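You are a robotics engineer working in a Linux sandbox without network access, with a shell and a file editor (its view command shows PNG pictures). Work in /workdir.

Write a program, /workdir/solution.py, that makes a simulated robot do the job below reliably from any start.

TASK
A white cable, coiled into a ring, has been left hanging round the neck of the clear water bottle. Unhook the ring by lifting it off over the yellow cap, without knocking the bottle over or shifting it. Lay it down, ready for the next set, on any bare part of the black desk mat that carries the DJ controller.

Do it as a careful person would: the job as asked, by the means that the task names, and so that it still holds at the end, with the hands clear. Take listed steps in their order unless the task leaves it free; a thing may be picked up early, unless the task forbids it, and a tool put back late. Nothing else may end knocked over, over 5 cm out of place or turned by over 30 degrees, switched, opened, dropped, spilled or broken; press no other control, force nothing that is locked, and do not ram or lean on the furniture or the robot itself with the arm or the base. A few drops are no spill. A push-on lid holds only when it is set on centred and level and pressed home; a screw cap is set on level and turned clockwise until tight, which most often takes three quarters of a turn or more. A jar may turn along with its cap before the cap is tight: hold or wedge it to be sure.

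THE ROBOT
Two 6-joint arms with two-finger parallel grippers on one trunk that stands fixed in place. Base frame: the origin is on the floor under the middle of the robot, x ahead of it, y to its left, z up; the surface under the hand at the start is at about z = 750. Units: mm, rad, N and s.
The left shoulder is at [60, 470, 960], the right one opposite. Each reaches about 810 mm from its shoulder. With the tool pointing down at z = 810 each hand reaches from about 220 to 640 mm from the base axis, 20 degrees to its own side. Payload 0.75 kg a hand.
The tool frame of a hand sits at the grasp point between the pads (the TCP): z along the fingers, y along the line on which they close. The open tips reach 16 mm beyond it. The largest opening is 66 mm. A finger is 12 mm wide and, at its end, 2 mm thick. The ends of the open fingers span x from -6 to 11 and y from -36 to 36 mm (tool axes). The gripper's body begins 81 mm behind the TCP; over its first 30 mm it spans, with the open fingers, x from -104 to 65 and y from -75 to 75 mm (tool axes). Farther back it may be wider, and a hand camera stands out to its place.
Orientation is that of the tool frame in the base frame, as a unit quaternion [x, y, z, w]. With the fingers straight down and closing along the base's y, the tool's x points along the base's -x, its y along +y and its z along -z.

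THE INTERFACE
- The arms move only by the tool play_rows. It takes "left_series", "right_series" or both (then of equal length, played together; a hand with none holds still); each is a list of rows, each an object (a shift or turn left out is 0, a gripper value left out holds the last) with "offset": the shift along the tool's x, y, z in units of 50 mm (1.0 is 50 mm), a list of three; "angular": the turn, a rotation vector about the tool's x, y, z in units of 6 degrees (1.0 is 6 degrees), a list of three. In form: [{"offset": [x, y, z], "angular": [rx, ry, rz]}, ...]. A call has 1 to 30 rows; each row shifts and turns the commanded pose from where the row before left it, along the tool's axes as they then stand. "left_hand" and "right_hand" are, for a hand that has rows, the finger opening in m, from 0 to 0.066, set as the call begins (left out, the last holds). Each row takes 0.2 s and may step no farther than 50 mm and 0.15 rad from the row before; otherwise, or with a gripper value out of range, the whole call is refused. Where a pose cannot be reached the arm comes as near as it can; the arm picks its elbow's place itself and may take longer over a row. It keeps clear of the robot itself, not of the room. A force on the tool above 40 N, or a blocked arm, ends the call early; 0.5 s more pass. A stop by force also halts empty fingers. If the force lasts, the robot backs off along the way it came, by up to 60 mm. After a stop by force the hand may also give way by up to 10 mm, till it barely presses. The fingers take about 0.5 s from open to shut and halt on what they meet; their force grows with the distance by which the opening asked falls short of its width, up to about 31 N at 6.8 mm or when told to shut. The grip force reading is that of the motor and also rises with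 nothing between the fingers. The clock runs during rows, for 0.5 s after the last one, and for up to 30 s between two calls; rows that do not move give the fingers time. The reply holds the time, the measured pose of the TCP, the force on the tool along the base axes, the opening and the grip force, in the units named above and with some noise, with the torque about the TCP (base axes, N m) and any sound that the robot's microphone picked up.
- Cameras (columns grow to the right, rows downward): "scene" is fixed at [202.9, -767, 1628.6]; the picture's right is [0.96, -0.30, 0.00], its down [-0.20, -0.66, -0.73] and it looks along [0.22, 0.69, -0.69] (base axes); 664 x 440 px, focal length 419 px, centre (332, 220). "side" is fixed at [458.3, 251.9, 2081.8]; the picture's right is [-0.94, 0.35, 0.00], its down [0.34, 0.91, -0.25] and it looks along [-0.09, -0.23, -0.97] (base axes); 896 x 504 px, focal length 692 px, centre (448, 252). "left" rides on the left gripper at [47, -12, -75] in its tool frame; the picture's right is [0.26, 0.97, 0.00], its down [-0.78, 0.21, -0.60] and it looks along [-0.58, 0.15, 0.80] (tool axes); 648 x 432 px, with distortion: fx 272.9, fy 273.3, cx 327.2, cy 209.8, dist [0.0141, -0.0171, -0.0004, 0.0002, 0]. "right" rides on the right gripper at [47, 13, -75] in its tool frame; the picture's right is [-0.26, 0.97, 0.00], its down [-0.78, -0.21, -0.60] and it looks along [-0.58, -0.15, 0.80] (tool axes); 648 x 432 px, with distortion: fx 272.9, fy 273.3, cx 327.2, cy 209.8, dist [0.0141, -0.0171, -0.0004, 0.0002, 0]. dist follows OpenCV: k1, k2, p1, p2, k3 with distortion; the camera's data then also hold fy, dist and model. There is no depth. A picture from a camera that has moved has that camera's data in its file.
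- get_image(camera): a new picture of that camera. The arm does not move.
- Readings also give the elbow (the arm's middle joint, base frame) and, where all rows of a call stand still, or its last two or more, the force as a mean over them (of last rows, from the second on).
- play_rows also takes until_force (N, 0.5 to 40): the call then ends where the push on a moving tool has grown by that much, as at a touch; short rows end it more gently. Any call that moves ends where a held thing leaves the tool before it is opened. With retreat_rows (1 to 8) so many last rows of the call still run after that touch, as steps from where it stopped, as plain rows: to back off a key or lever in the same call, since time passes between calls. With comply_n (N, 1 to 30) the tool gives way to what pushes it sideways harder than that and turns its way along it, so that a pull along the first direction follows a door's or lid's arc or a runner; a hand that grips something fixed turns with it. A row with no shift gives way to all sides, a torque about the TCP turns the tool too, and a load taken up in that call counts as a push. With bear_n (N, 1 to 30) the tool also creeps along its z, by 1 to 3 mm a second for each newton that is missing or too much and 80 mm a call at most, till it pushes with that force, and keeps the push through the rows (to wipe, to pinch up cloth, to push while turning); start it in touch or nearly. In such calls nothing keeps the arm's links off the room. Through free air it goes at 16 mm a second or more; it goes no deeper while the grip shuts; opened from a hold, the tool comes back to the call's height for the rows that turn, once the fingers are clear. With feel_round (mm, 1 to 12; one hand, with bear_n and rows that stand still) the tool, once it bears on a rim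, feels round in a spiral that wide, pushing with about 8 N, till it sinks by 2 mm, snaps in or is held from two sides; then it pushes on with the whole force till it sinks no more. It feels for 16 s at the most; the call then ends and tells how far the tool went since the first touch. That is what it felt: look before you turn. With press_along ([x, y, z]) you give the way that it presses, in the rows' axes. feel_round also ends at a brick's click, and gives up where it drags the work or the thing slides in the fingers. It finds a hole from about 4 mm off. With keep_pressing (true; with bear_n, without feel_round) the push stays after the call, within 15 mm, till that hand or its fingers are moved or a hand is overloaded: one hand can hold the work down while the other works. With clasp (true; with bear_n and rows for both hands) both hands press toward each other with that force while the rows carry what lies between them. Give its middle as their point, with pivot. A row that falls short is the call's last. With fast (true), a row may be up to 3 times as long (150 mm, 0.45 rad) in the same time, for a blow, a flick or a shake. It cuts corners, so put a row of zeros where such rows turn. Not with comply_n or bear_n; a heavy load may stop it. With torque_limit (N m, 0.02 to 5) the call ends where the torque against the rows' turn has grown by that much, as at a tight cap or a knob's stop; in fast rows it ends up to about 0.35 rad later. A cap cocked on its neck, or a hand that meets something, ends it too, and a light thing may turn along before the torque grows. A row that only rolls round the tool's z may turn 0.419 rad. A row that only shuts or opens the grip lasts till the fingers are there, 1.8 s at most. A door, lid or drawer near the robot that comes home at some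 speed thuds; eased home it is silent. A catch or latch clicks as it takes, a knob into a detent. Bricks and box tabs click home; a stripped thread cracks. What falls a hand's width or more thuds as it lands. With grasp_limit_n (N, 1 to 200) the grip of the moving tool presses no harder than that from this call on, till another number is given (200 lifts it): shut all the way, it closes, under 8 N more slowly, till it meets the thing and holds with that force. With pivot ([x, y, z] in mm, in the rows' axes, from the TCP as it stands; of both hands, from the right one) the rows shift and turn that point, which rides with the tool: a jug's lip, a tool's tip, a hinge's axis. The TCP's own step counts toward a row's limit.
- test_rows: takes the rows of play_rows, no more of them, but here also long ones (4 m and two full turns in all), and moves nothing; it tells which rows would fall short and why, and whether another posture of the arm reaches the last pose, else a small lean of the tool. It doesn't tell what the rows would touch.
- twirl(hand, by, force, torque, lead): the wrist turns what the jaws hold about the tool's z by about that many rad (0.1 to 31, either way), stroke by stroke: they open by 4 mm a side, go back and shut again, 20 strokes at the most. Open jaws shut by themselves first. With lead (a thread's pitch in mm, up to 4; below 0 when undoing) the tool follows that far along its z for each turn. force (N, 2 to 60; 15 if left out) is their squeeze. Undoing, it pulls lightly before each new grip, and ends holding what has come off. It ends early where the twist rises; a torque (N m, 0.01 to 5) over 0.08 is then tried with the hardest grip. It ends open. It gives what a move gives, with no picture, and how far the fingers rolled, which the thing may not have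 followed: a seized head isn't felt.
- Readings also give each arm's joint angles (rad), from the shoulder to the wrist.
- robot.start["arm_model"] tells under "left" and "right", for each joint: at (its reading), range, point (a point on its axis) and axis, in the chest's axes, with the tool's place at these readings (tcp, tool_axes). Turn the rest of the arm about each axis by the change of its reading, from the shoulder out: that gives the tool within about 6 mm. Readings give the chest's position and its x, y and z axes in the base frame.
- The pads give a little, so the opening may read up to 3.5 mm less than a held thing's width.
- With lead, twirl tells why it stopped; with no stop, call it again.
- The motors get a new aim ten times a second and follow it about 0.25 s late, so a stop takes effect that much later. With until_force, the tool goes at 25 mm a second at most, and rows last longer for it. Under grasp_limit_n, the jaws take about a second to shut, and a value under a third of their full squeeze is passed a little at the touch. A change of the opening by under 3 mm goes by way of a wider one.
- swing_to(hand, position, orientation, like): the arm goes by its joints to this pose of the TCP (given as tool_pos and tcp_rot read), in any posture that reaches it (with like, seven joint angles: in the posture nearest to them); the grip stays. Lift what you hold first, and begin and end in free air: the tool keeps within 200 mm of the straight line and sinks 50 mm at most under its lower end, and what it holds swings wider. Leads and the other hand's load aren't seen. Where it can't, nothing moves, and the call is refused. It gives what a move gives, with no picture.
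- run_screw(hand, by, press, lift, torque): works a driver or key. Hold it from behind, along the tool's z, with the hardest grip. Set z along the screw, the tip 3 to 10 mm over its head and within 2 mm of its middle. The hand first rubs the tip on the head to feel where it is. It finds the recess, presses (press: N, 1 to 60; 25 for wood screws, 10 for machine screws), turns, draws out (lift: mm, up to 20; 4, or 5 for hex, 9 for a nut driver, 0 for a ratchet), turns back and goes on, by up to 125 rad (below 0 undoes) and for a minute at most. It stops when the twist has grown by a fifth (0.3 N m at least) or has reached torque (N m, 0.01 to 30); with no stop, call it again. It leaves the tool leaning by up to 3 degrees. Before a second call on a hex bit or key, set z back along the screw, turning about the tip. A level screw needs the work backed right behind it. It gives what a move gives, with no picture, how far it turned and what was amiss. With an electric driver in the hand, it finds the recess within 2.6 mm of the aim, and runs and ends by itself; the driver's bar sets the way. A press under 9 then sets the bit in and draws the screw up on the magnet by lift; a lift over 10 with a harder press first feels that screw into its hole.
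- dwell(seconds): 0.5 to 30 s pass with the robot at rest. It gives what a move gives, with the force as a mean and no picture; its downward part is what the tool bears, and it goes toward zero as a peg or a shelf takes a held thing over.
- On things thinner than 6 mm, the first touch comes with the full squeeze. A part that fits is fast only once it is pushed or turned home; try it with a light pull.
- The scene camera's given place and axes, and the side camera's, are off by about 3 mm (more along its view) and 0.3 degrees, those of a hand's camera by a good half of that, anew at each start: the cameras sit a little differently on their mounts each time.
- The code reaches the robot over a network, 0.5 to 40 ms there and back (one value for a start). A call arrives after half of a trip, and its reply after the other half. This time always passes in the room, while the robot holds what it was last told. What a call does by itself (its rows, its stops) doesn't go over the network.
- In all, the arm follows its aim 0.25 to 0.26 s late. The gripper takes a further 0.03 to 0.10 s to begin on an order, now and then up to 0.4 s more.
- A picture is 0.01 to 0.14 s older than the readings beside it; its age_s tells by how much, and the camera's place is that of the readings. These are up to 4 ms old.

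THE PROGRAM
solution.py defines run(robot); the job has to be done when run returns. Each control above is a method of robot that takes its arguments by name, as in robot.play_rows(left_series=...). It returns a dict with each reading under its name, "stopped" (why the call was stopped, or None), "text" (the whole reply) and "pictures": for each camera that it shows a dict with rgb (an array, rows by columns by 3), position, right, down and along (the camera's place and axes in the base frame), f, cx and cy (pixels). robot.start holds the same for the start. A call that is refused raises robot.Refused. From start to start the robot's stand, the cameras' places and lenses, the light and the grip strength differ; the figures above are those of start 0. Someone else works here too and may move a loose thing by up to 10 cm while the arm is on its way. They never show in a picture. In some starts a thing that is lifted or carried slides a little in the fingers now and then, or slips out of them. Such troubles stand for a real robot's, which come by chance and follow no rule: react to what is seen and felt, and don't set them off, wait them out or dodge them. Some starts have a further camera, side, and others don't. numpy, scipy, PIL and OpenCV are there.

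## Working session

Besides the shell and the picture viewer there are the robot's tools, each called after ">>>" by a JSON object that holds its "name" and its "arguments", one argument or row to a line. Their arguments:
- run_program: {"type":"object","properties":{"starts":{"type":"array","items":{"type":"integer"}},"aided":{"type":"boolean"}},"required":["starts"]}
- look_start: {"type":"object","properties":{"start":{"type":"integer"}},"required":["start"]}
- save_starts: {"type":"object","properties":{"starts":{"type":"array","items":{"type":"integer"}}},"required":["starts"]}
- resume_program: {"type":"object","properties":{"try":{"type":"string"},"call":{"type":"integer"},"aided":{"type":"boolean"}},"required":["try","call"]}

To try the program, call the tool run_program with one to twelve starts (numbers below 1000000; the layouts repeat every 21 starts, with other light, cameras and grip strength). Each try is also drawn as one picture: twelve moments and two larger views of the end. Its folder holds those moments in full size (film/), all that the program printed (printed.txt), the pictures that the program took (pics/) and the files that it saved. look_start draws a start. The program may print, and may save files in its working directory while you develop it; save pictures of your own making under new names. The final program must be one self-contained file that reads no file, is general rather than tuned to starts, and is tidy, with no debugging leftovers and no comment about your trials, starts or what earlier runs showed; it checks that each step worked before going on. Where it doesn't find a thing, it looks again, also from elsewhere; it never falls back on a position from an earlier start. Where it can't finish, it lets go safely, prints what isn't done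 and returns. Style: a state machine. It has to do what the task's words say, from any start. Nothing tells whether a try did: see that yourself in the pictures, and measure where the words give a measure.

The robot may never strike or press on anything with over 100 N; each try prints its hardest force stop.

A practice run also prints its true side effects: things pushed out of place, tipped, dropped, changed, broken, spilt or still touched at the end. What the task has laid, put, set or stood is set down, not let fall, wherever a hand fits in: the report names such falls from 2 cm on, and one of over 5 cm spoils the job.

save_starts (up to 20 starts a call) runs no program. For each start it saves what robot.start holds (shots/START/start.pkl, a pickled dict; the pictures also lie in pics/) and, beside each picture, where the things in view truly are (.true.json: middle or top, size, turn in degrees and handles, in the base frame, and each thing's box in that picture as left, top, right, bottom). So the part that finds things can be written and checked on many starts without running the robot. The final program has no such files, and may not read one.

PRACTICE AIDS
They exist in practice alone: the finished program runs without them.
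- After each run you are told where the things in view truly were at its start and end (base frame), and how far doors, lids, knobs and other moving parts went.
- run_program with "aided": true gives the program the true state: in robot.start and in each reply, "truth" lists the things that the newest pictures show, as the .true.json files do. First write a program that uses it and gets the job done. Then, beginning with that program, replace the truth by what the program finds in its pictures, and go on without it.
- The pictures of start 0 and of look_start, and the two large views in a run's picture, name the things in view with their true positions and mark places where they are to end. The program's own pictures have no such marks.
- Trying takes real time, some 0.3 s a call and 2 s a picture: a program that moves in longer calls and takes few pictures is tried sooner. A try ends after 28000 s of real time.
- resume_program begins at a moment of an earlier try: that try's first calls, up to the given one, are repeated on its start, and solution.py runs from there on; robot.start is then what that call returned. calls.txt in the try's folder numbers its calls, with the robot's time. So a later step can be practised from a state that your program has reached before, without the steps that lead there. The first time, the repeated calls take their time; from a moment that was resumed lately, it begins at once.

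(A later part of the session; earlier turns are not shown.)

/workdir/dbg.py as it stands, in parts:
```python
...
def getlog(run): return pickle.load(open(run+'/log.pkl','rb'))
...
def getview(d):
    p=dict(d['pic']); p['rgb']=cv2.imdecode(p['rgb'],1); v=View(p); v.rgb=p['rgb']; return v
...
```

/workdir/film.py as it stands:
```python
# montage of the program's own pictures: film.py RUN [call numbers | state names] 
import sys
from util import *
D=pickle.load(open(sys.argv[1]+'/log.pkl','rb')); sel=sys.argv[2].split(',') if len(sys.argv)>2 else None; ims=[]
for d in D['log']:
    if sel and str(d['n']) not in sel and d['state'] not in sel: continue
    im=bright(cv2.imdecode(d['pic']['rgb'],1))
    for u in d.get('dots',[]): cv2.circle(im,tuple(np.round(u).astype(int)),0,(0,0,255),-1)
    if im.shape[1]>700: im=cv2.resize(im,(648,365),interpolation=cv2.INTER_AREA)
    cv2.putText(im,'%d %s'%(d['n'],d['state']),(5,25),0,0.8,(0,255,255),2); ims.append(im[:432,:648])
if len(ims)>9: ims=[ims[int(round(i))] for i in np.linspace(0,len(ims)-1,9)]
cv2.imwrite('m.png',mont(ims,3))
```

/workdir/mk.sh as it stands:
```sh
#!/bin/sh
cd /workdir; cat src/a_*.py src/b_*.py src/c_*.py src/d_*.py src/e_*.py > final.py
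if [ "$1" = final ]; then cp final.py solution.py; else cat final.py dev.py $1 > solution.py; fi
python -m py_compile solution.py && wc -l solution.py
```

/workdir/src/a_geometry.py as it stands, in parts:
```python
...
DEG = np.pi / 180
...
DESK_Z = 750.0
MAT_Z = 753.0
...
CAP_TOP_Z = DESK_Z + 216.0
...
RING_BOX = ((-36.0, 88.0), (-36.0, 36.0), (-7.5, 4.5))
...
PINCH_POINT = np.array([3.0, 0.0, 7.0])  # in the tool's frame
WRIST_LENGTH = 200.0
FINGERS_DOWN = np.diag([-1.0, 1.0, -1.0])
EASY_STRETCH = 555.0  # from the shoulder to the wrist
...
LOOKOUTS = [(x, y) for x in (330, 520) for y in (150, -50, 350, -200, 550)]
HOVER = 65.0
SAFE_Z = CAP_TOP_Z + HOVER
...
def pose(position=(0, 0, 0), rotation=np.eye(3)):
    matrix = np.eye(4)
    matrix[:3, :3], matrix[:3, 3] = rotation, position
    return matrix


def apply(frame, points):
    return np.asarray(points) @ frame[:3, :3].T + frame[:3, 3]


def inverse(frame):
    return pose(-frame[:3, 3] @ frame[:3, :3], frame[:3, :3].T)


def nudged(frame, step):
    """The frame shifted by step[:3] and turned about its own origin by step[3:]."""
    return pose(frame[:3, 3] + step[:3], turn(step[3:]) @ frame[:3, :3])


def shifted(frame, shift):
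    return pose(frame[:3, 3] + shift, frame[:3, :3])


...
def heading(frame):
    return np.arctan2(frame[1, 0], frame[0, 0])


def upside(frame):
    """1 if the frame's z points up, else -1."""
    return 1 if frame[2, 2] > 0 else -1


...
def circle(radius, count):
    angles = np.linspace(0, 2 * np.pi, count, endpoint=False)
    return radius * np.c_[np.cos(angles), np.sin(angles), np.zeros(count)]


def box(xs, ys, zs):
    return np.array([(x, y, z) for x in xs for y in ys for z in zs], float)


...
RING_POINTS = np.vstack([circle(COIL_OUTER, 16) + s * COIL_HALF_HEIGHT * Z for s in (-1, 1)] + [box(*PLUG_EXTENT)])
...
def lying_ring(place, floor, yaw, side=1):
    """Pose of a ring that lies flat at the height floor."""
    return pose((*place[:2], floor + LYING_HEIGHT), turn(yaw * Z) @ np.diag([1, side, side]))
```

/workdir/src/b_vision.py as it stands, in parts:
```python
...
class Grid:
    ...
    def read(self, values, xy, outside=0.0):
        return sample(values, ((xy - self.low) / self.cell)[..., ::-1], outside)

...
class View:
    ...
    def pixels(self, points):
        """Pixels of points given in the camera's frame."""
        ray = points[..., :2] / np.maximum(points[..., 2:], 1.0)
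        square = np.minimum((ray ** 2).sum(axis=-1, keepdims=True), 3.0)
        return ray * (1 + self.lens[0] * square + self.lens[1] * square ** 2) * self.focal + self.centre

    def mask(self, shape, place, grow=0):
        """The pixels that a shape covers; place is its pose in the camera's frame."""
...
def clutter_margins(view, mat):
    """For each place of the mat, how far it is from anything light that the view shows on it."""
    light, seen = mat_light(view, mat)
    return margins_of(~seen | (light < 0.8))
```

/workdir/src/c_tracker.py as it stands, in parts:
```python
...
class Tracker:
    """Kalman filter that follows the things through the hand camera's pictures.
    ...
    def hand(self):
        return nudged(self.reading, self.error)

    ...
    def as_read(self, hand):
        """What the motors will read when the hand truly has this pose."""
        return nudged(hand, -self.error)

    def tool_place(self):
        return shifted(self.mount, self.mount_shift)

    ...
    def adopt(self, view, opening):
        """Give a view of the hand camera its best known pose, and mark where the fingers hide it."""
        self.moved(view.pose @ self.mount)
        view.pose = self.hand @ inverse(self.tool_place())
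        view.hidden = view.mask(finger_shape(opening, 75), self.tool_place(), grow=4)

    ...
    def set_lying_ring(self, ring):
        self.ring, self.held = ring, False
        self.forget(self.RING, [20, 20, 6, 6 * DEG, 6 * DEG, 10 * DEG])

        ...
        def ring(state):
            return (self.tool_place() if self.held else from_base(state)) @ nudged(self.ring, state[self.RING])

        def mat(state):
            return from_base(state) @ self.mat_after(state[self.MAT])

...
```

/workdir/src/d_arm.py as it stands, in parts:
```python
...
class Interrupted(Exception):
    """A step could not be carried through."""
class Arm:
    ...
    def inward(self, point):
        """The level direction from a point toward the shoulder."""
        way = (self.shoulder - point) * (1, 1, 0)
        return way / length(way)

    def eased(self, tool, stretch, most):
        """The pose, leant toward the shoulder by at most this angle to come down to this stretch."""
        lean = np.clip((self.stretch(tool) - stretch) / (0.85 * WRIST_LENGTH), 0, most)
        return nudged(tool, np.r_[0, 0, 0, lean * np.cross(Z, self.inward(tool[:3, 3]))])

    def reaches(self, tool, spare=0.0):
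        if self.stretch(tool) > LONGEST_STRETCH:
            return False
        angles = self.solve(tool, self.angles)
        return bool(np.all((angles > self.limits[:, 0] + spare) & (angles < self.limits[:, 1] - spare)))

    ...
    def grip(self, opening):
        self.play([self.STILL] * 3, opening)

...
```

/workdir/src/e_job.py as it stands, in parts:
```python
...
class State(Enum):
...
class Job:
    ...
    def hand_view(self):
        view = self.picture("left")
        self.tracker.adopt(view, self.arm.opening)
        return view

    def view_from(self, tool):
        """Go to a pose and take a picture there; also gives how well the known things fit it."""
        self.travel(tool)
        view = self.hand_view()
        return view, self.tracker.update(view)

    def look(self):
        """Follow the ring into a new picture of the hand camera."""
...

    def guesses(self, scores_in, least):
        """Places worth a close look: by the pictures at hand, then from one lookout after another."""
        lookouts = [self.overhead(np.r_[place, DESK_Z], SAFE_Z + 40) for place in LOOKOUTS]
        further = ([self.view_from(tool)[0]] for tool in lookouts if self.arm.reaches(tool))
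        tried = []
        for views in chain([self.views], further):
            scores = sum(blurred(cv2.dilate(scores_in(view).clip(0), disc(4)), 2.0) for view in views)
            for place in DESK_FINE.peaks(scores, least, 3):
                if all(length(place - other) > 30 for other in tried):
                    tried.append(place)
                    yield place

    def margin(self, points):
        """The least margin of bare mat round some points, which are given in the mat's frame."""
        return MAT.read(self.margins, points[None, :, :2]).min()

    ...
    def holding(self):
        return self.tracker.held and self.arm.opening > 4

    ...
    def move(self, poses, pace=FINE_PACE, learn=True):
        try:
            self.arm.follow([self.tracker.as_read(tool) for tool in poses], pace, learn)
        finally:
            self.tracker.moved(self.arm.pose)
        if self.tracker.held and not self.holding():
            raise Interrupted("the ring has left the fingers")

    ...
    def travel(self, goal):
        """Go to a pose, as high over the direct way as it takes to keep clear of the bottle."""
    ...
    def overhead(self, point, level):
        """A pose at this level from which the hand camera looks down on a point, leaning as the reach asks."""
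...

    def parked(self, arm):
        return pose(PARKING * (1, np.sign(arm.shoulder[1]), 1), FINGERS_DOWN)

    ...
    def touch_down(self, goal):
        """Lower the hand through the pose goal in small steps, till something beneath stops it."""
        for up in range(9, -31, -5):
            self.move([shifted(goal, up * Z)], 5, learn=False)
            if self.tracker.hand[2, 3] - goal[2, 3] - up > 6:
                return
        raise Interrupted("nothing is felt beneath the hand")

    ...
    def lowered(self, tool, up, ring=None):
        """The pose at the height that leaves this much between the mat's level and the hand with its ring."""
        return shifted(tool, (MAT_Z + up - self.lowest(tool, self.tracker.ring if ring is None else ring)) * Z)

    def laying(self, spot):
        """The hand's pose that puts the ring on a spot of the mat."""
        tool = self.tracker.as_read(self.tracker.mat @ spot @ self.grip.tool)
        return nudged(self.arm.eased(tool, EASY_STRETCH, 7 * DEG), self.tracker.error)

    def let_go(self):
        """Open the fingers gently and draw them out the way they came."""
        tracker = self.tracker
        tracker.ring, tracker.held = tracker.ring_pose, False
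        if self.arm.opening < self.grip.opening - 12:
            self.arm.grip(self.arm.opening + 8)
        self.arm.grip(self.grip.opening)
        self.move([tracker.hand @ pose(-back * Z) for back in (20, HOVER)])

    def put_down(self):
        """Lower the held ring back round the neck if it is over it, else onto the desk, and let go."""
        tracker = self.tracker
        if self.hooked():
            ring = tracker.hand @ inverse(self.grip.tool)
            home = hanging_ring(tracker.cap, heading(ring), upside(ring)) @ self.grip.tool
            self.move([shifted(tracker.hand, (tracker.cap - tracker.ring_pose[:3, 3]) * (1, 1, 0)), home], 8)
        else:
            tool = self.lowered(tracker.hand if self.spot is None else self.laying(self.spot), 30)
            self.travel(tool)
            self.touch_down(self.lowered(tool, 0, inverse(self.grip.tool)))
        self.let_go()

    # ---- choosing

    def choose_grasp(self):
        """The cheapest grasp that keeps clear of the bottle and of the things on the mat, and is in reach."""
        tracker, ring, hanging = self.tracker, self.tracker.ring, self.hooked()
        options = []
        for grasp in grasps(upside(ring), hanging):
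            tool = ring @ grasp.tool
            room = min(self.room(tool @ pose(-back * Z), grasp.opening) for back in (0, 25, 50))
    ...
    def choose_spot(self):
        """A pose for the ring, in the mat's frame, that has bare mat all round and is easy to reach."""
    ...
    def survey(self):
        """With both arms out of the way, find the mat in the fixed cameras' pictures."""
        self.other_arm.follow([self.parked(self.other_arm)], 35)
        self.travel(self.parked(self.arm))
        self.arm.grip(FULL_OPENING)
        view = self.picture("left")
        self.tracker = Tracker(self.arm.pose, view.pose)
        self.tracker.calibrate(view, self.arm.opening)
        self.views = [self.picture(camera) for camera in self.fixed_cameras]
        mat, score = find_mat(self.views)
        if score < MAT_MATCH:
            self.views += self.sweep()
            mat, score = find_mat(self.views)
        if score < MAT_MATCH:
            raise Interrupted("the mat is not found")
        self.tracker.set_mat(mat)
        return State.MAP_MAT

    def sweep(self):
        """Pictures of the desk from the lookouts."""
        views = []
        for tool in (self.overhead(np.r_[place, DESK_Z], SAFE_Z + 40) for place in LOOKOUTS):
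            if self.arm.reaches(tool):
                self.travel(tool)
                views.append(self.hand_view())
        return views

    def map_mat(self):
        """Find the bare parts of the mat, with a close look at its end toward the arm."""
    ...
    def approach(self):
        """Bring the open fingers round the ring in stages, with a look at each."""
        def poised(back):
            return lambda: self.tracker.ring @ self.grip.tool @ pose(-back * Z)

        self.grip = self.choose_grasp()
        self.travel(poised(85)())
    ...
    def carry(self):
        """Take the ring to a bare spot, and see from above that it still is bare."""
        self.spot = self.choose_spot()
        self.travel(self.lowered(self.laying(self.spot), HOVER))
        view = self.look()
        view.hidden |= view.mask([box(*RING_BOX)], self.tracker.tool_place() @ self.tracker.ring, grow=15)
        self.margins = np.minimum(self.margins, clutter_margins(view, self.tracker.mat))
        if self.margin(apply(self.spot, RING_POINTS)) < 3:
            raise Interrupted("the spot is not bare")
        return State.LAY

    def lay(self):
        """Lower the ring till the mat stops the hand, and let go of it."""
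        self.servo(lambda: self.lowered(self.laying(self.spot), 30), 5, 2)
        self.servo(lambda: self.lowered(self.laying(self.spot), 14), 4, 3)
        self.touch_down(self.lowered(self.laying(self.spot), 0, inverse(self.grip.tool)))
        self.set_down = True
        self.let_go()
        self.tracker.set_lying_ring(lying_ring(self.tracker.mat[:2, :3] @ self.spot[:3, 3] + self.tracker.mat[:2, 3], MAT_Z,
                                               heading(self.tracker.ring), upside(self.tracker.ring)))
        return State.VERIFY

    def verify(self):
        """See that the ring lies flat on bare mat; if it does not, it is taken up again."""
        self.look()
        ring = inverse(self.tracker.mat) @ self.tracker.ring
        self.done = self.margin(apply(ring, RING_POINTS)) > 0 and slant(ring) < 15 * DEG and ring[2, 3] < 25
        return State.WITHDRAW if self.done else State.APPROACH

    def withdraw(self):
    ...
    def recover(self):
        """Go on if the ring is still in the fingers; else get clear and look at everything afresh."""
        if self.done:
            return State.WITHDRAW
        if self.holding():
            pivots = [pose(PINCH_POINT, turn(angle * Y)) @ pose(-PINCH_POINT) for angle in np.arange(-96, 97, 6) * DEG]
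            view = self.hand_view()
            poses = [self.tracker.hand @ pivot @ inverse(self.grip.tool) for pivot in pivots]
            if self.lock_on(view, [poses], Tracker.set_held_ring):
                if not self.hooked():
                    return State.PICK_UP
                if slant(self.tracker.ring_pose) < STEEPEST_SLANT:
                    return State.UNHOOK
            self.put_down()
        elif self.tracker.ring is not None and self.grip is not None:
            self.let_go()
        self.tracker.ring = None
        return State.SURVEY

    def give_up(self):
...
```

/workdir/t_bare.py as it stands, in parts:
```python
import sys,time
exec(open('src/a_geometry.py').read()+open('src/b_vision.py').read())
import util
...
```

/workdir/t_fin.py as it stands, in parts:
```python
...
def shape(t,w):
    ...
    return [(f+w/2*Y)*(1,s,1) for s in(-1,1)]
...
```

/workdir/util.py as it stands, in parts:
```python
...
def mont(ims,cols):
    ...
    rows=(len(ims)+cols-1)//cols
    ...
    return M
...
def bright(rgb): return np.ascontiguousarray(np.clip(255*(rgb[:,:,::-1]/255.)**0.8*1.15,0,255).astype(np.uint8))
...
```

```bash
cd /workdir; python film.py runs/009_start118 unhook,carry,lay,verify; cat dbg.py util.py
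```

```text
from final import *
import pickle,util
np.set_printoptions(suppress=True,precision=2,linewidth=220)
def getlog(run): return pickle.load(open(run+'/log.pkl','rb'))
def entry(run,n): return [d for d in getlog(run)['log'] if d['n']==n][0]
def getview(d):
    p=dict(d['pic']); p['rgb']=cv2.imdecode(p['rgb'],1); v=View(p); v.rgb=p['rgb']; return v
def gray(a,lo,hi): return np.dstack([np.clip((a-lo)/(hi-lo)*255,0,255).astype(np.uint8)]*3)
import cv2,numpy as np,pickle,json,glob
def mont(ims,cols):
    h=max(i.shape[0] for i in ims); w=max(i.shape[1] for i in ims)
    rows=(len(ims)+cols-1)//cols
    M=np.zeros((rows*h,cols*w,3),np.uint8)
    for k,i in enumerate(ims): M[k//cols*h:k//cols*h+i.shape[0],k%cols*w:k%cols*w+i.shape[1]]=i
    return M
def load(s): return pickle.load(open(f'shots/{s}/start.pkl','rb'))
def truth(s,cam=None):
    th={}
    for f in glob.glob(f'shots/{s}/pics/000_{cam or "*"}.true.json'):
        for t in json.load(open(f))['things']: th[t['name']]=t
    return th
from scipy.spatial.transform import Rotation as Rot
class Cam:
    def __init__(s,c):
        s.p=np.array(c['position'],float); R=np.array([c['right'],c['down'],c['along']],float).T
        u,_,v=np.linalg.svd(R); s.R=u@v
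        s.K=np.array([[c['f'],0,c['cx']],[0,c.get('fy',c['f']),c['cy']],[0,0,1.]]); s.d=np.array(c.get('dist',np.zeros(5)),float); s.rgb=c.get('rgb')
    def proj(s,P):
        P=np.asarray(P,float).reshape(-1,3); q=(P-s.p)@s.R
        z=np.maximum(q[:,2],1e-3); x=q[:,0]/z; y=q[:,1]/z; r2=np.minimum(x*x+y*y,3); k1,k2,p1,p2,k3=s.d
        g=1+k1*r2+k2*r2**2+k3*r2**3
        xd=x*g+2*p1*x*y+p2*(r2+2*x*x); yd=y*g+p1*(r2+2*y*y)+2*p2*x*y
        return np.c_[s.K[0,0]*xd+s.K[0,2],s.K[1,1]*yd+s.K[1,2]]
    def ray(s,uv):
        n=cv2.undistortPoints(np.asarray(uv,float).reshape(-1,1,2),s.K,s.d).reshape(-1,2)
        d=np.c_[n,np.ones(len(n))]@s.R.T
        return d/np.linalg.norm(d,axis=1)[:,None]
    def onz(s,uv,z):
        d=s.ray(uv); return s.p+d*((z-s.p[2])/d[:,2])[:,None]
def circ(c,r,n=48):
    a=np.linspace(0,2*np.pi,n); return np.array(c)+np.c_[r*np.cos(a),r*np.sin(a),0*a]
def poly(im,cam,P,col=(0,255,0),sc=1):
    uv=(cam.proj(P)+0.5)*sc-0.5
    cv2.polylines(im,[np.round(np.clip(uv,-5000,5000)*16).astype(np.int32)],False,col,1,cv2.LINE_AA,4)
def bright(rgb): return np.ascontiguousarray(np.clip(255*(rgb[:,:,::-1]/255.)**0.8*1.15,0,255).astype(np.uint8))
def seg(a,b,n=20): return np.linspace(np.array(a,float),np.array(b,float),n)
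```

View /workdir/m.png

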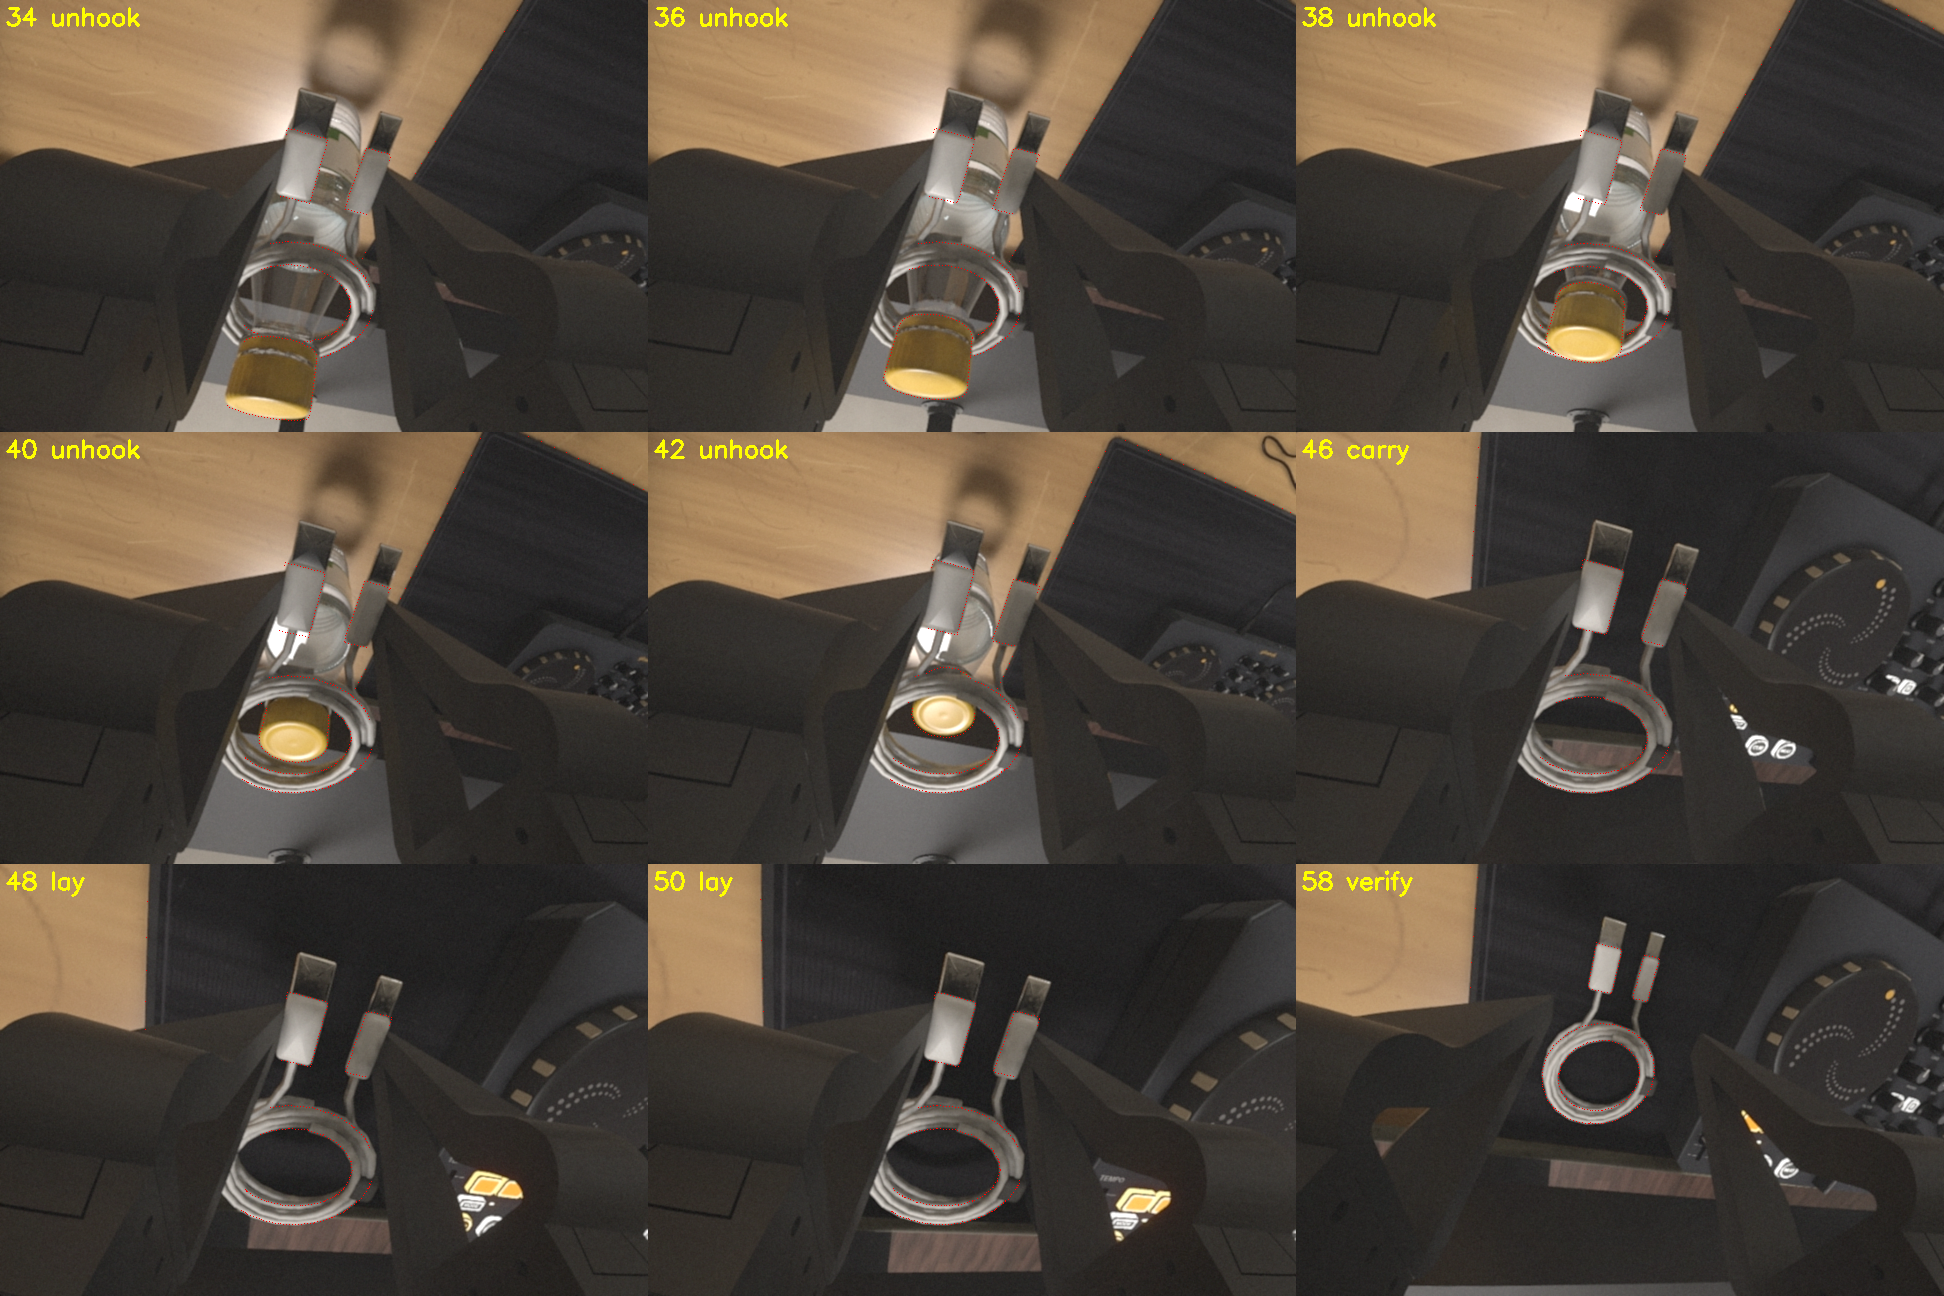

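```bash
cd /workdir; cp -r src src_v2; python - <<'E'
import re
p='src/e_job.py'; s=open(p).read()
def rep(a,b):
    global s
    assert s.count(a)==1,(s.count(a),a)
    s=s.replace(a,b)
rep('''        lookouts = [self.overhead(np.r_[place, DESK_Z], SAFE_Z + 40) for place in LOOKOUTS]
        further = ([self.view_from(tool)[0]] for tool in lookouts if self.arm.reaches(tool))
        tried = []
        for views in chain([self.views], further):
''','''        tried = []
        for views in chain([self.views], ([view] for view in self.lookout_views())):
''')
rep('''    def guesses(self, scores_in, least):''','''    def lookout_views(self):
        """Pictures of the desk from one lookout after another."""
        for place in LOOKOUTS:
            tool = self.overhead(np.r_[place, DESK_Z], SAFE_Z + 40)
            if self.arm.reaches(tool):
                yield self.view_from(tool)[0]

    def guesses(self, scores_in, least):''')
rep('''    def sweep(self):
        """Pictures of the desk from the lookouts."""
        views = []
        for tool in (self.overhead(np.r_[place, DESK_Z], SAFE_Z + 40) for place in LOOKOUTS):
            if self.arm.reaches(tool):
                self.travel(tool)
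                views.append(self.hand_view())
        return views

''','')
rep('self.views += self.sweep()','self.views += self.lookout_views()')
rep('''        def poised(back):
            return lambda: self.tracker.ring @ self.grip.tool @ pose(-back * Z)

''','''        def poised(back):
            return lambda: self.eased(self.tracker.ring @ self.grip.tool @ pose(-back * Z), max(back - 25, 0) / 8 * DEG)

''')
rep('''        tool = self.tracker.as_read(self.tracker.mat @ spot @ self.grip.tool)
        return nudged(self.arm.eased(tool, EASY_STRETCH, 7 * DEG), self.tracker.error)
''','''        return self.eased(self.tracker.mat @ spot @ self.grip.tool, 7 * DEG)
''')
rep('''    def parked(self, arm):''','''    def eased(self, tool, most):
        """The pose, leant by at most this angle so that the arm need not stretch for it."""
        return nudged(self.arm.eased(self.tracker.as_read(tool), EASY_STRETCH, most), self.tracker.error)

    def parked(self, arm):''')
rep('''        self.move([tracker.hand @ pose(-back * Z) for back in (20, HOVER)])
''','''        way = np.clip(SAFE_Z - tracker.hand[2, 3], 0, HOVER)
        self.move([tracker.hand @ pose(-part * way * Z) for part in (0.3, 1.0)])
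''')
rep('''        self.tracker.set_lying_ring(lying_ring(self.tracker.mat[:2, :3] @ self.spot[:3, 3] + self.tracker.mat[:2, 3], MAT_Z,
                                               heading(self.tracker.ring), upside(self.tracker.ring)))
''','''        place, ring = apply(self.tracker.mat, self.spot[:3, 3]), self.tracker.ring
        self.tracker.set_lying_ring(lying_ring(place, MAT_Z, heading(ring), upside(ring)))
''')
rep('''        return State.WITHDRAW if self.done else State.APPROACH
''','''        if not self.done:
            self.set_down = False
            raise Interrupted("the ring does not lie flat on bare mat")
        return State.WITHDRAW
''')
rep('''        self.travel(self.parked(self.arm))
        return State.DONE

    def recover''','''        self.travel(self.overhead(self.tracker.cap + 100 * self.arm.inward(self.tracker.cap), SAFE_Z + 50))
        return State.DONE

    def recover''')
rep('''            self.put_down()
        elif self.tracker.ring is not None and self.grip is not None:
            self.let_go()
        self.tracker.ring = None
        return State.SURVEY
''','''        self.get_clear()
        return State.SURVEY
''')
rep('''        if self.holding():
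            self.put_down()
        elif self.tracker.ring is not None and self.grip is not None:
            self.let_go()
        self.tracker.ring = None
        self.travel(self.parked(self.arm))
''','''        self.get_clear()
        self.travel(self.parked(self.arm))
''')
rep('''            self.touch_down(self.lowered(tool, 0, inverse(self.grip.tool)))
        self.let_go()

''','''            self.touch_down(self.lowered(tool, 0, inverse(self.grip.tool)))

    def get_clear(self):
        """Free the hand from the ring, wherever that is, and stop following it."""
        if self.holding():
            self.put_down()
        if self.grip is not None:
            self.let_go()
        self.tracker.ring = self.grip = None

''')
rep('''"""Lower the held ring back round the neck if it is over it, else onto the desk, and let go."""''','''"""Lower the held ring back round the neck if it is over it, else onto the desk."""''')
rep('''        """Take the ring to a bare spot, and see from above that it still is bare."""
        self.spot = self.choose_spot()
        self.travel(self.lowered(self.laying(self.spot), HOVER))
        view = self.look()
        view.hidden |= view.mask([box(*RING_BOX)], self.tracker.tool_place() @ self.tracker.ring, grow=15)
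        self.margins = np.minimum(self.margins, clutter_margins(view, self.tracker.mat))
        if self.margin(apply(self.spot, RING_POINTS)) < 3:
            raise Interrupted("the spot is not bare")
        return State.LAY
''','''        """Take the ring to a bare spot, and see on the way that nothing has been put there since."""
        self.spot = self.choose_spot()
        lookout = self.sighting(self.spot)
        if self.arm.reaches(self.tracker.as_read(lookout), 0.1):
            self.travel(lookout)
            view = self.look()
            view.hidden |= view.mask([box(*RING_BOX)], self.tracker.tool_place() @ self.tracker.ring, grow=15)
            self.margins = np.minimum(self.margins, clutter_margins(view, self.tracker.mat))
        if self.margin(apply(self.spot, RING_POINTS)) < 3:
            raise Interrupted("the spot is no longer bare")
        self.travel(self.lowered(self.laying(self.spot), HOVER))
        self.look()
        return State.LAY
''')
rep('''    def let_go(self):''','''    def sighting(self, spot):
        """A pose above the bottle's height from which the camera sees a spot past the fingers and the ring."""
        tool = self.lowered(self.laying(spot), CAP_TOP_Z - MAT_Z + 25)
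        camera = tool @ inverse(self.tracker.tool_place())
        sight = camera[:3, :3] @ CLEAR_SIGHT
        miss = apply(self.tracker.mat @ spot, np.mean(RING_BOX, axis=1)) - camera[:3, 3]
        return shifted(tool, miss - sight * miss[2] / sight[2])

    def let_go(self):''')
open(p,'w').write(s)
p='src/a_geometry.py'; s=open(p).read()
rep('''WRIST_LENGTH''','''CLEAR_SIGHT = np.array([0.55, -0.42, 1.0])  # a line of sight beside a held ring, in the camera's frame
WRIST_LENGTH''')
open(p,'w').write(s)
E
./mk.sh
```

```text
1336 solution.py
```

>>> {"name": "run_program", "arguments": {
  "starts": [124,125,126]
}}

```text
start 124: the program ran to its end; ended at 85 s after 62 calls; force stops 0; side effects: none; picture: runs/010_start124/film.png
truly, at the start (base frame, mm): coiled cable middle [393.0, 100.0, 906.0], turned 1.0 degrees; desk mat middle [364.0, -287.0, 751.0], turned -90.0 degrees; lid middle [370.0, 100.0, 960.0], turned -90.0 degrees; water bottle middle [370.0, 100.0, 856.0], turned -90.0 degrees; left jog wheel middle [329.0, -202.0, 793.0], turned to -0.0 degrees (shut 0.0, open 360.0); left deck first pad middle [269.0, -180.0, 787.0], slid to -0.0 (shut 0.0, open 2.0); left tempo fader middle [252.0, -158.0, 791.0], slid to 18.0 (shut 0.0, open 36.0); left deck second pad middle [268.0, -199.0, 787.0], slid to -0.0 (shut 0.0, open 2.0); left deck third pad middle [268.0, -219.0, 787.0], slid to -0.0 (shut 0.0, open 2.0); left pad mode key middle [253.0, -180.0, 787.0], slid to -0.0 (shut 0.0, open 2.0); left filter knob middle [305.0, -266.0, 794.0], turned to -0.0 degrees (shut -140.0, open 140.0); left bass knob middle [328.0, -266.0, 794.0], turned to -0.0 degrees (shut -140.0, open 140.0); left deck fourth pad middle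 [268.0, -238.0, 787.0], slid to -0.0 (shut 0.0, open 2.0); left play key middle [235.0, -182.0, 787.0], slid to -0.0 (shut 0.0, open 2.0); left channel fader middle [285.0, -267.0, 792.0], slid to 36.0 (shut 0.0, open 36.0); left cue key middle [234.0, -208.0, 787.0], slid to -0.0 (shut 0.0, open 2.0)
truly, at the end (base frame, mm): coiled cable middle [281.0, -78.0, 760.0], turned 0.0 degrees; desk mat middle [365.0, -287.0, 751.0], turned -90.0 degrees; lid middle [370.0, 100.0, 960.0], turned -90.0 degrees; water bottle middle [370.0, 100.0, 856.0], turned -90.0 degrees; slim mixer right fader middle [263.0, -536.0, 792.0], slid to 4.1 (shut 0.0, open 42.0); slim mixer crossfader middle [239.0, -524.0, 792.0], slid to 36.0 (shut 0.0, open 36.0); fifth sample pad middle [245.0, -629.0, 774.0], slid to -0.0 (shut 0.0, open 2.0); speaker volume down key middle [327.0, -738.0, 817.0], slid to -0.0 (shut 0.0, open 2.0); sixth sample pad middle [225.0, -655.0, 774.0], slid to -0.0 (shut 0.0, open 2.0); fourth bank key middle [255.0, -600.0, 773.0], slid to -0.0 (shut 0.0, open 2.0); third bank key middle [269.0, -610.0, 773.0], slid to -0.0 (shut 0.0, open 2.0); speaker volume up key middle [318.0, -751.0, 817.0], slid to -0.0 (shut 0.0, open 2.0); first sample pad middle [269.0, -647.0, 774.0], slid to -0.0 (shut 0.0, open 2.0); second bank key middle [282.0, -620.0, 774.0], slid to -0.0 (shut 0.0, open 2.0); second sample pad middle [249.0, -673.0, 774.0], slid to -0.0 (shut 0.0, open 2.0); speaker pairing key middle [308.0, -763.0, 817.0], slid to -0.0 (shut 0.0, open 2.0)
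truly, parts that move: left jog wheel turns from 0 (shut) to 360 (open) degrees: -0 at the start, -0 to -0 on the way, 0 at the end; left deck first pad slides from 0 (shut) to 2 (open) mm: -0 at the start, -0 to -0 on the way, -0 at the end; left tempo fader slides from 0 (shut) to 36 (open) mm: 18 at the start, 18 to 18 on the way, 18 at the end; left deck second pad slides from 0 (shut) to 2 (open) mm: -0 at the start, -0 to -0 on the way, -0 at the end; left deck third pad slides from 0 (shut) to 2 (open) mm: -0 at the start, -0 to -0 on the way, -0 at the end; left pad mode key slides from 0 (shut) to 2 (open) mm: -0 at the start, -0 to -0 on the way, -0 at the end; left filter knob turns from -140 (shut) to 140 (open) degrees: -0 at the start, -0 to -0 on the way, 0 at the end; left bass knob turns from -140 (shut) to 140 (open) degrees: -0 at the start, -0 to -0 on the way, 0 at the end
The ring lies on the bare mat.

start 125: the program ran to its end; ended at 86 s after 63 calls; force stops 0; side effects: none; picture: runs/010_start125/film.png
truly, at the start (base frame, mm): coiled cable middle [393.0, 150.0, 906.0], turned 1.0 degrees; desk mat middle [364.0, -237.0, 751.0], turned -90.0 degrees; lid middle [370.0, 150.0, 960.0], turned -90.0 degrees; left gain knob middle [373.0, -217.0, 794.0], turned to 40.0 degrees (shut -140.0, open 140.0); left treble knob middle [350.0, -217.0, 794.0], turned to -0.0 degrees (shut -140.0, open 140.0); left bass knob middle [328.0, -216.0, 794.0], turned to -0.0 degrees (shut -140.0, open 140.0); browse knob middle [368.0, -243.0, 794.0], turned to -0.0 degrees (shut 0.0, open 360.0); headphone level knob middle [326.0, -242.0, 793.0], turned to -0.0 degrees (shut -140.0, open 140.0); left filter knob middle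 [305.0, -216.0, 794.0], turned to -0.0 degrees (shut -140.0, open 140.0); water bottle middle [370.0, 150.0, 856.0], turned -90.0 degrees; left jog wheel middle [329.0, -152.0, 793.0], turned to -0.0 degrees (shut 0.0, open 360.0); right gain knob middle [372.0, -269.0, 794.0], turned to 40.0 degrees (shut -140.0, open 140.0); right treble knob middle [350.0, -269.0, 794.0], turned to -0.0 degrees (shut -140.0, open 140.0); left load key middle [347.0, -236.0, 787.0], slid to -0.0 (shut 0.0, open 2.0); right bass knob middle [327.0, -268.0, 794.0], turned to -0.0 degrees (shut -140.0, open 140.0); right load key middle [347.0, -249.0, 787.0], slid to -0.0 (shut 0.0, open 2.0)
truly, at the end (base frame, mm): coiled cable middle [314.0, -20.0, 760.0], turned 1.0 degrees; desk mat middle [365.0, -237.0, 751.0], turned -90.0 degrees; lid middle [370.0, 150.0, 960.0], turned -90.0 degrees; water bottle middle [370.0, 150.0, 856.0], turned -90.0 degrees; speaker volume down key middle [327.0, -688.0, 817.0], slid to -0.0 (shut 0.0, open 2.0); speaker volume up key middle [318.0, -701.0, 817.0], slid to -0.0 (shut 0.0, open 2.0); speaker pairing key middle [308.0, -713.0, 817.0], slid to -0.0 (shut 0.0, open 2.0); speaker power key middle [299.0, -726.0, 817.0], slid to -0.0 (shut 0.0, open 2.0); sixth sample pad middle [225.0, -605.0, 774.0], slid to -0.0 (shut 0.0, open 2.0); second sample pad middle [249.0, -623.0, 774.0], slid to -0.0 (shut 0.0, open 2.0); seventh sample pad middle [205.0, -630.0, 774.0], slid to -0.0 (shut 0.0, open 2.0); third sample pad middle [229.0, -649.0, 774.0], slid to -0.0 (shut 0.0, open 2.0); fifth sample pad middle [245.0, -579.0, 774.0], slid to -0.0 (shut 0.0, open 2.0); first sample pad middle [269.0, -597.0, 774.0], slid to -0.0 (shut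 0.0, open 2.0); roll mode key middle [273.0, -641.0, 774.0], slid to -0.0 (shut 0.0, open 2.0); cues mode key middle [253.0, -667.0, 774.0], slid to -0.0 (shut 0.0, open 2.0)
truly, parts that move: left gain knob turns from -140 (shut) to 140 (open) degrees: 40 at the start, 40 to 40 on the way, 40 at the end; left treble knob turns from -140 (shut) to 140 (open) degrees: -0 at the start, -0 to -0 on the way, -0 at the end; left bass knob turns from -140 (shut) to 140 (open) degrees: -0 at the start, -0 to -0 on the way, -0 at the end; browse knob turns from 0 (shut) to 360 (open) degrees: -0 at the start, -0 to -0 on the way, -0 at the end; headphone level knob turns from -140 (shut) to 140 (open) degrees: -0 at the start, -0 to -0 on the way, -0 at the end; left filter knob turns from -140 (shut) to 140 (open) degrees: -0 at the start, -0 to -0 on the way, -0 at the end; left jog wheel turns from 0 (shut) to 360 (open) degrees: -0 at the start, -0 to -0 on the way, -0 at the end; right gain knob turns from -140 (shut) to 140 (open) degrees: 40 at the start, 40 to 40 on the way, 40 at the end
The ring lies on the bare mat.

start 126: the program ran to its end; ended at 86 s after 65 calls; force stops 0; side effects: none; picture: runs/010_start126/film.png
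truly, at the start (base frame, mm): coiled cable middle [443.0, 200.0, 906.0], turned 1.0 degrees; desk mat middle [414.0, -187.0, 751.0], turned -90.0 degrees; lid middle [420.0, 200.0, 960.0], turned -90.0 degrees; water bottle middle [420.0, 200.0, 856.0], turned -90.0 degrees; main level knob middle [333.0, -192.0, 793.0], turned to 50.0 degrees (shut -140.0, open 140.0); left channel fader middle [335.0, -167.0, 792.0], slid to 36.0 (shut 0.0, open 36.0); left filter knob middle [355.0, -166.0, 794.0], turned to -0.0 degrees (shut -140.0, open 140.0); crossfader middle [281.0, -171.0, 792.0], slid to 0.8 (shut 0.0, open 42.0); left bass knob middle [378.0, -166.0, 794.0], turned to -0.0 degrees (shut -140.0, open 140.0); left deck fourth pad middle [318.0, -138.0, 787.0], slid to -0.0 (shut 0.0, open 2.0); right channel fader middle [335.0, -216.0, 792.0], slid to 36.0 (shut 0.0, open 36.0); right filter knob middle [355.0, -218.0, 794.0], turned to -0.0 degrees (shut -140.0, open 140.0); headphone level knob middle [376.0, -192.0, 793.0], turned to -0.0 degrees (shut -140.0, open 140.0); left beat key middle [284.0, -134.0, 787.0], slid to -0.0 (shut 0.0, open 2.0); left deck third pad middle [318.0, -119.0, 787.0], slid to -0.0 (shut 0.0, open 2.0); left listen key middle [355.0, -183.0, 787.0], slid to -0.0 (shut 0.0, open 2.0)
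truly, at the end (base frame, mm): coiled cable middle [342.0, 13.0, 760.0], turned -1.0 degrees; desk mat middle [415.0, -187.0, 751.0], turned -90.0 degrees; lid middle [420.0, 200.0, 960.0], turned -90.0 degrees; water bottle middle [420.0, 200.0, 856.0], turned -90.0 degrees; speaker power key middle [349.0, -676.0, 817.0], slid to -0.0 (shut 0.0, open 2.0); speaker pairing key middle [358.0, -663.0, 817.0], slid to -0.0 (shut 0.0, open 2.0); speaker volume up key middle [368.0, -651.0, 817.0], slid to -0.0 (shut 0.0, open 2.0); eighth sample pad middle [235.0, -606.0, 774.0], slid to -0.0 (shut 0.0, open 2.0); pad controller shift key middle [210.0, -624.0, 773.0], slid to -0.0 (shut 0.0, open 2.0); pad controller tap key middle [224.0, -634.0, 773.0], slid to -0.0 (shut 0.0, open 2.0); speaker volume down key middle [377.0, -638.0, 817.0], slid to -0.0 (shut 0.0, open 2.0); pad controller mute key middle [237.0, -644.0, 773.0], slid to -0.0 (shut 0.0, open 2.0); fourth sample pad middle [260.0, -625.0, 774.0], slid to -0.0 (shut 0.0, open 2.0); loop length knob middle [269.0, -669.0, 779.0], turned to 0.0 degrees (shut -140.0, open 140.0); seventh sample pad middle [255.0, -580.0, 774.0], slid to -0.0 (shut 0.0, open 2.0); pad controller stop key middle [250.0, -654.0, 773.0], slid to -0.0 (shut 0.0, open 2.0)
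truly, parts that move: main level knob turns from -140 (shut) to 140 (open) degrees: 50 at the start, 50 to 50 on the way, 50 at the end; left channel fader slides from 0 (shut) to 36 (open) mm: 36 at the start, 36 to 36 on the way, 36 at the end; left filter knob turns from -140 (shut) to 140 (open) degrees: -0 at the start, -0 to -0 on the way, -0 at the end; crossfader slides from 0 (shut) to 42 (open) mm: 0.8 at the start, 0.8 to 0.8 on the way, 0.8 at the end; left bass knob turns from -140 (shut) to 140 (open) degrees: -0 at the start, -0 to -0 on the way, -0 at the end; left deck fourth pad slides from 0 (shut) to 2 (open) mm: -0 at the start, -0 to -0 on the way, -0 at the end; right channel fader slides from 0 (shut) to 36 (open) mm: 36 at the start, 36 to 36 on the way, 36 at the end; right filter knob turns from -140 (shut) to 140 (open) degrees: -0 at the start, -0 to -0 on the way, -0 at the end
The ring lies on the bare mat.
```

```bash
cd /workdir; python summ.py 'runs/010*'; grep -A8 "== carry" runs/010_start124/trace.txt | cut -c1-250; grep -A6 "== approach" runs/010_start124/trace.txt | cut -c1-200; python t_spot.py runs/010_start124 runs/010_start125 runs/010_start126; cp m.png m2.png; python - <<'E'
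from dbg import *
ims=[]
for r in (124,125,126):
    L=getlog(f'runs/010_start{r}')['log']; d=[d for d in L if d['state']=='carry'][0]; D=getlog(f'runs/010_start{r}')
    v=getview(d); t=Tracker.__new__(Tracker); t.__dict__=d['tracker']; t.adopt(v,d['read']['left_width'])
    im=util.bright(v.rgb)
    for u in v.pixels(apply(inverse(v.pose)@t.mat@D['spot'],RING_POINTS)): cv2.circle(im,tuple(np.round(u).astype(int)),1,(0,0,255),-1)
    ims.append(im)
a=util.mont(ims,3); b=cv2.imread('m2.png'); b=cv2.resize(b,None,fx=a.shape[1]/b.shape[1],fy=a.shape[1]/b.shape[1])
cv2.imwrite('m.png',np.vstack([a,b]))
E
```

```text
010_start124 two [0.66 0.57] m0.46 r0.39 c0.37 F 31 w [33.9 33.9] inhand [-59 0 -6 0 -7 -0] d [1 0 3 1 4 1] lid [0 0 0] err [2 -1 -4 3 -2 -2]  
010_start125 two [0.59 0.51] m0.37 r0.33 c0.37 F 23 w [33.8 33.8] inhand [-57 -1 -8 2 -8 -1] d [1 1 1 1 1 1] lid [0 0 0] err [2 -0 1 0 3 2]  
010_start126 two [0.68 0.57] m0.38 r0.39 c0.33 F 26 w [34.0 34.0] inhand [-58 -1 -7 1 -7 -0] d [1 0 0 1 1 1] lid [0 0 0] err [0 -0 -3 2 -1 -2]  
== carry call 42 t 56.1
  spot [263.8 -78.4] [2.5 0.  0. ] margin 28
  go 43 [ 218.7  140.8 1010. ] miss [-0.3 -1.9  7.3] [-0.2 -0.8 -0.3] st 411/554 F 14 w 33.9 sag [ 4 -1 -8 -7  5  3] fr [ 6 21  5  5  3  4]
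  match 0.62 of 1
  see 44 {'cap': 0.0, 'ring': 0.51, 'mat': 0.04} err [ 3.6 -2.4 -1.4] [ 2.6 -2.8 -1.5] cap [371.4 100.4 966.1] ring [ 163.8  135.  1008. ] [ 2.3 -7.8 -7.2] inhand [-58.4   0.6  -4. ] [  -0.    -3.7 -179.9] 
  go 45 [319.4 -72.8 836.4] miss [ 0.9  2.6 -3.6] [ 0.8 -0.4  0.2] st 567/567 F 26 w 33.9 sag [ 4 -1 -8 -7  5  3] fr [ 6 21  5  5  3  4]
  match 0.79 of 1
  see 46 {'ring': 0.56, 'mat': 0.35} err [ 3.7 -4.5 -2.3] [ 2.5 -2.7 -1.6] cap [371.6 100.3 966.1] ring [265.5 -76.4 822.9] [ 2.4 -7.  -5.6] inhand [-58.6   0.3  -3.7] [   0.2   -4.1 -179.8] 
== lay call 46 t 64.1
== approach call 16 t 35.5
  grasp [59.1  0.5  2.2] [  0.  -8. 180.] room 20
  go 17 [439.1 104.6 981.2] miss [-0.6  3.  -2.9] [-0.1  0.6 -0.3] st 560/562 F 26 w 66.1 sag [0 0 0 0 0 0] fr [ 4 20 13  4  7  6]
  match 0.59 of 1
  see 19 {'cap': 0.43, 'ring': 0.51, 'mat': 0.4} err [ 0.7 -0.1 -2.5] [ 3.  -3.6 -1.5] cap [368.9 100.9 965.9] ring [374.4 100.4 914.2] [ 1.7 14.9  2.2] 
  go 20 [437.3 100.9 953.3] miss [-1.2  1.2 -2. ] [0.  0.5 0.2] st 572/573 F 29 w 56.0 sag [ 1  1 -6 -3  1 -1] fr [ 5 21 16  6  8  6]
  match 0.64 of 1
runs/010_start124 hover light pct [-0.05  0.    0.03]
runs/010_start125 hover light pct [0.   0.08 0.14]
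runs/010_start126 hover light pct [-0.02  0.03  0.06]
```

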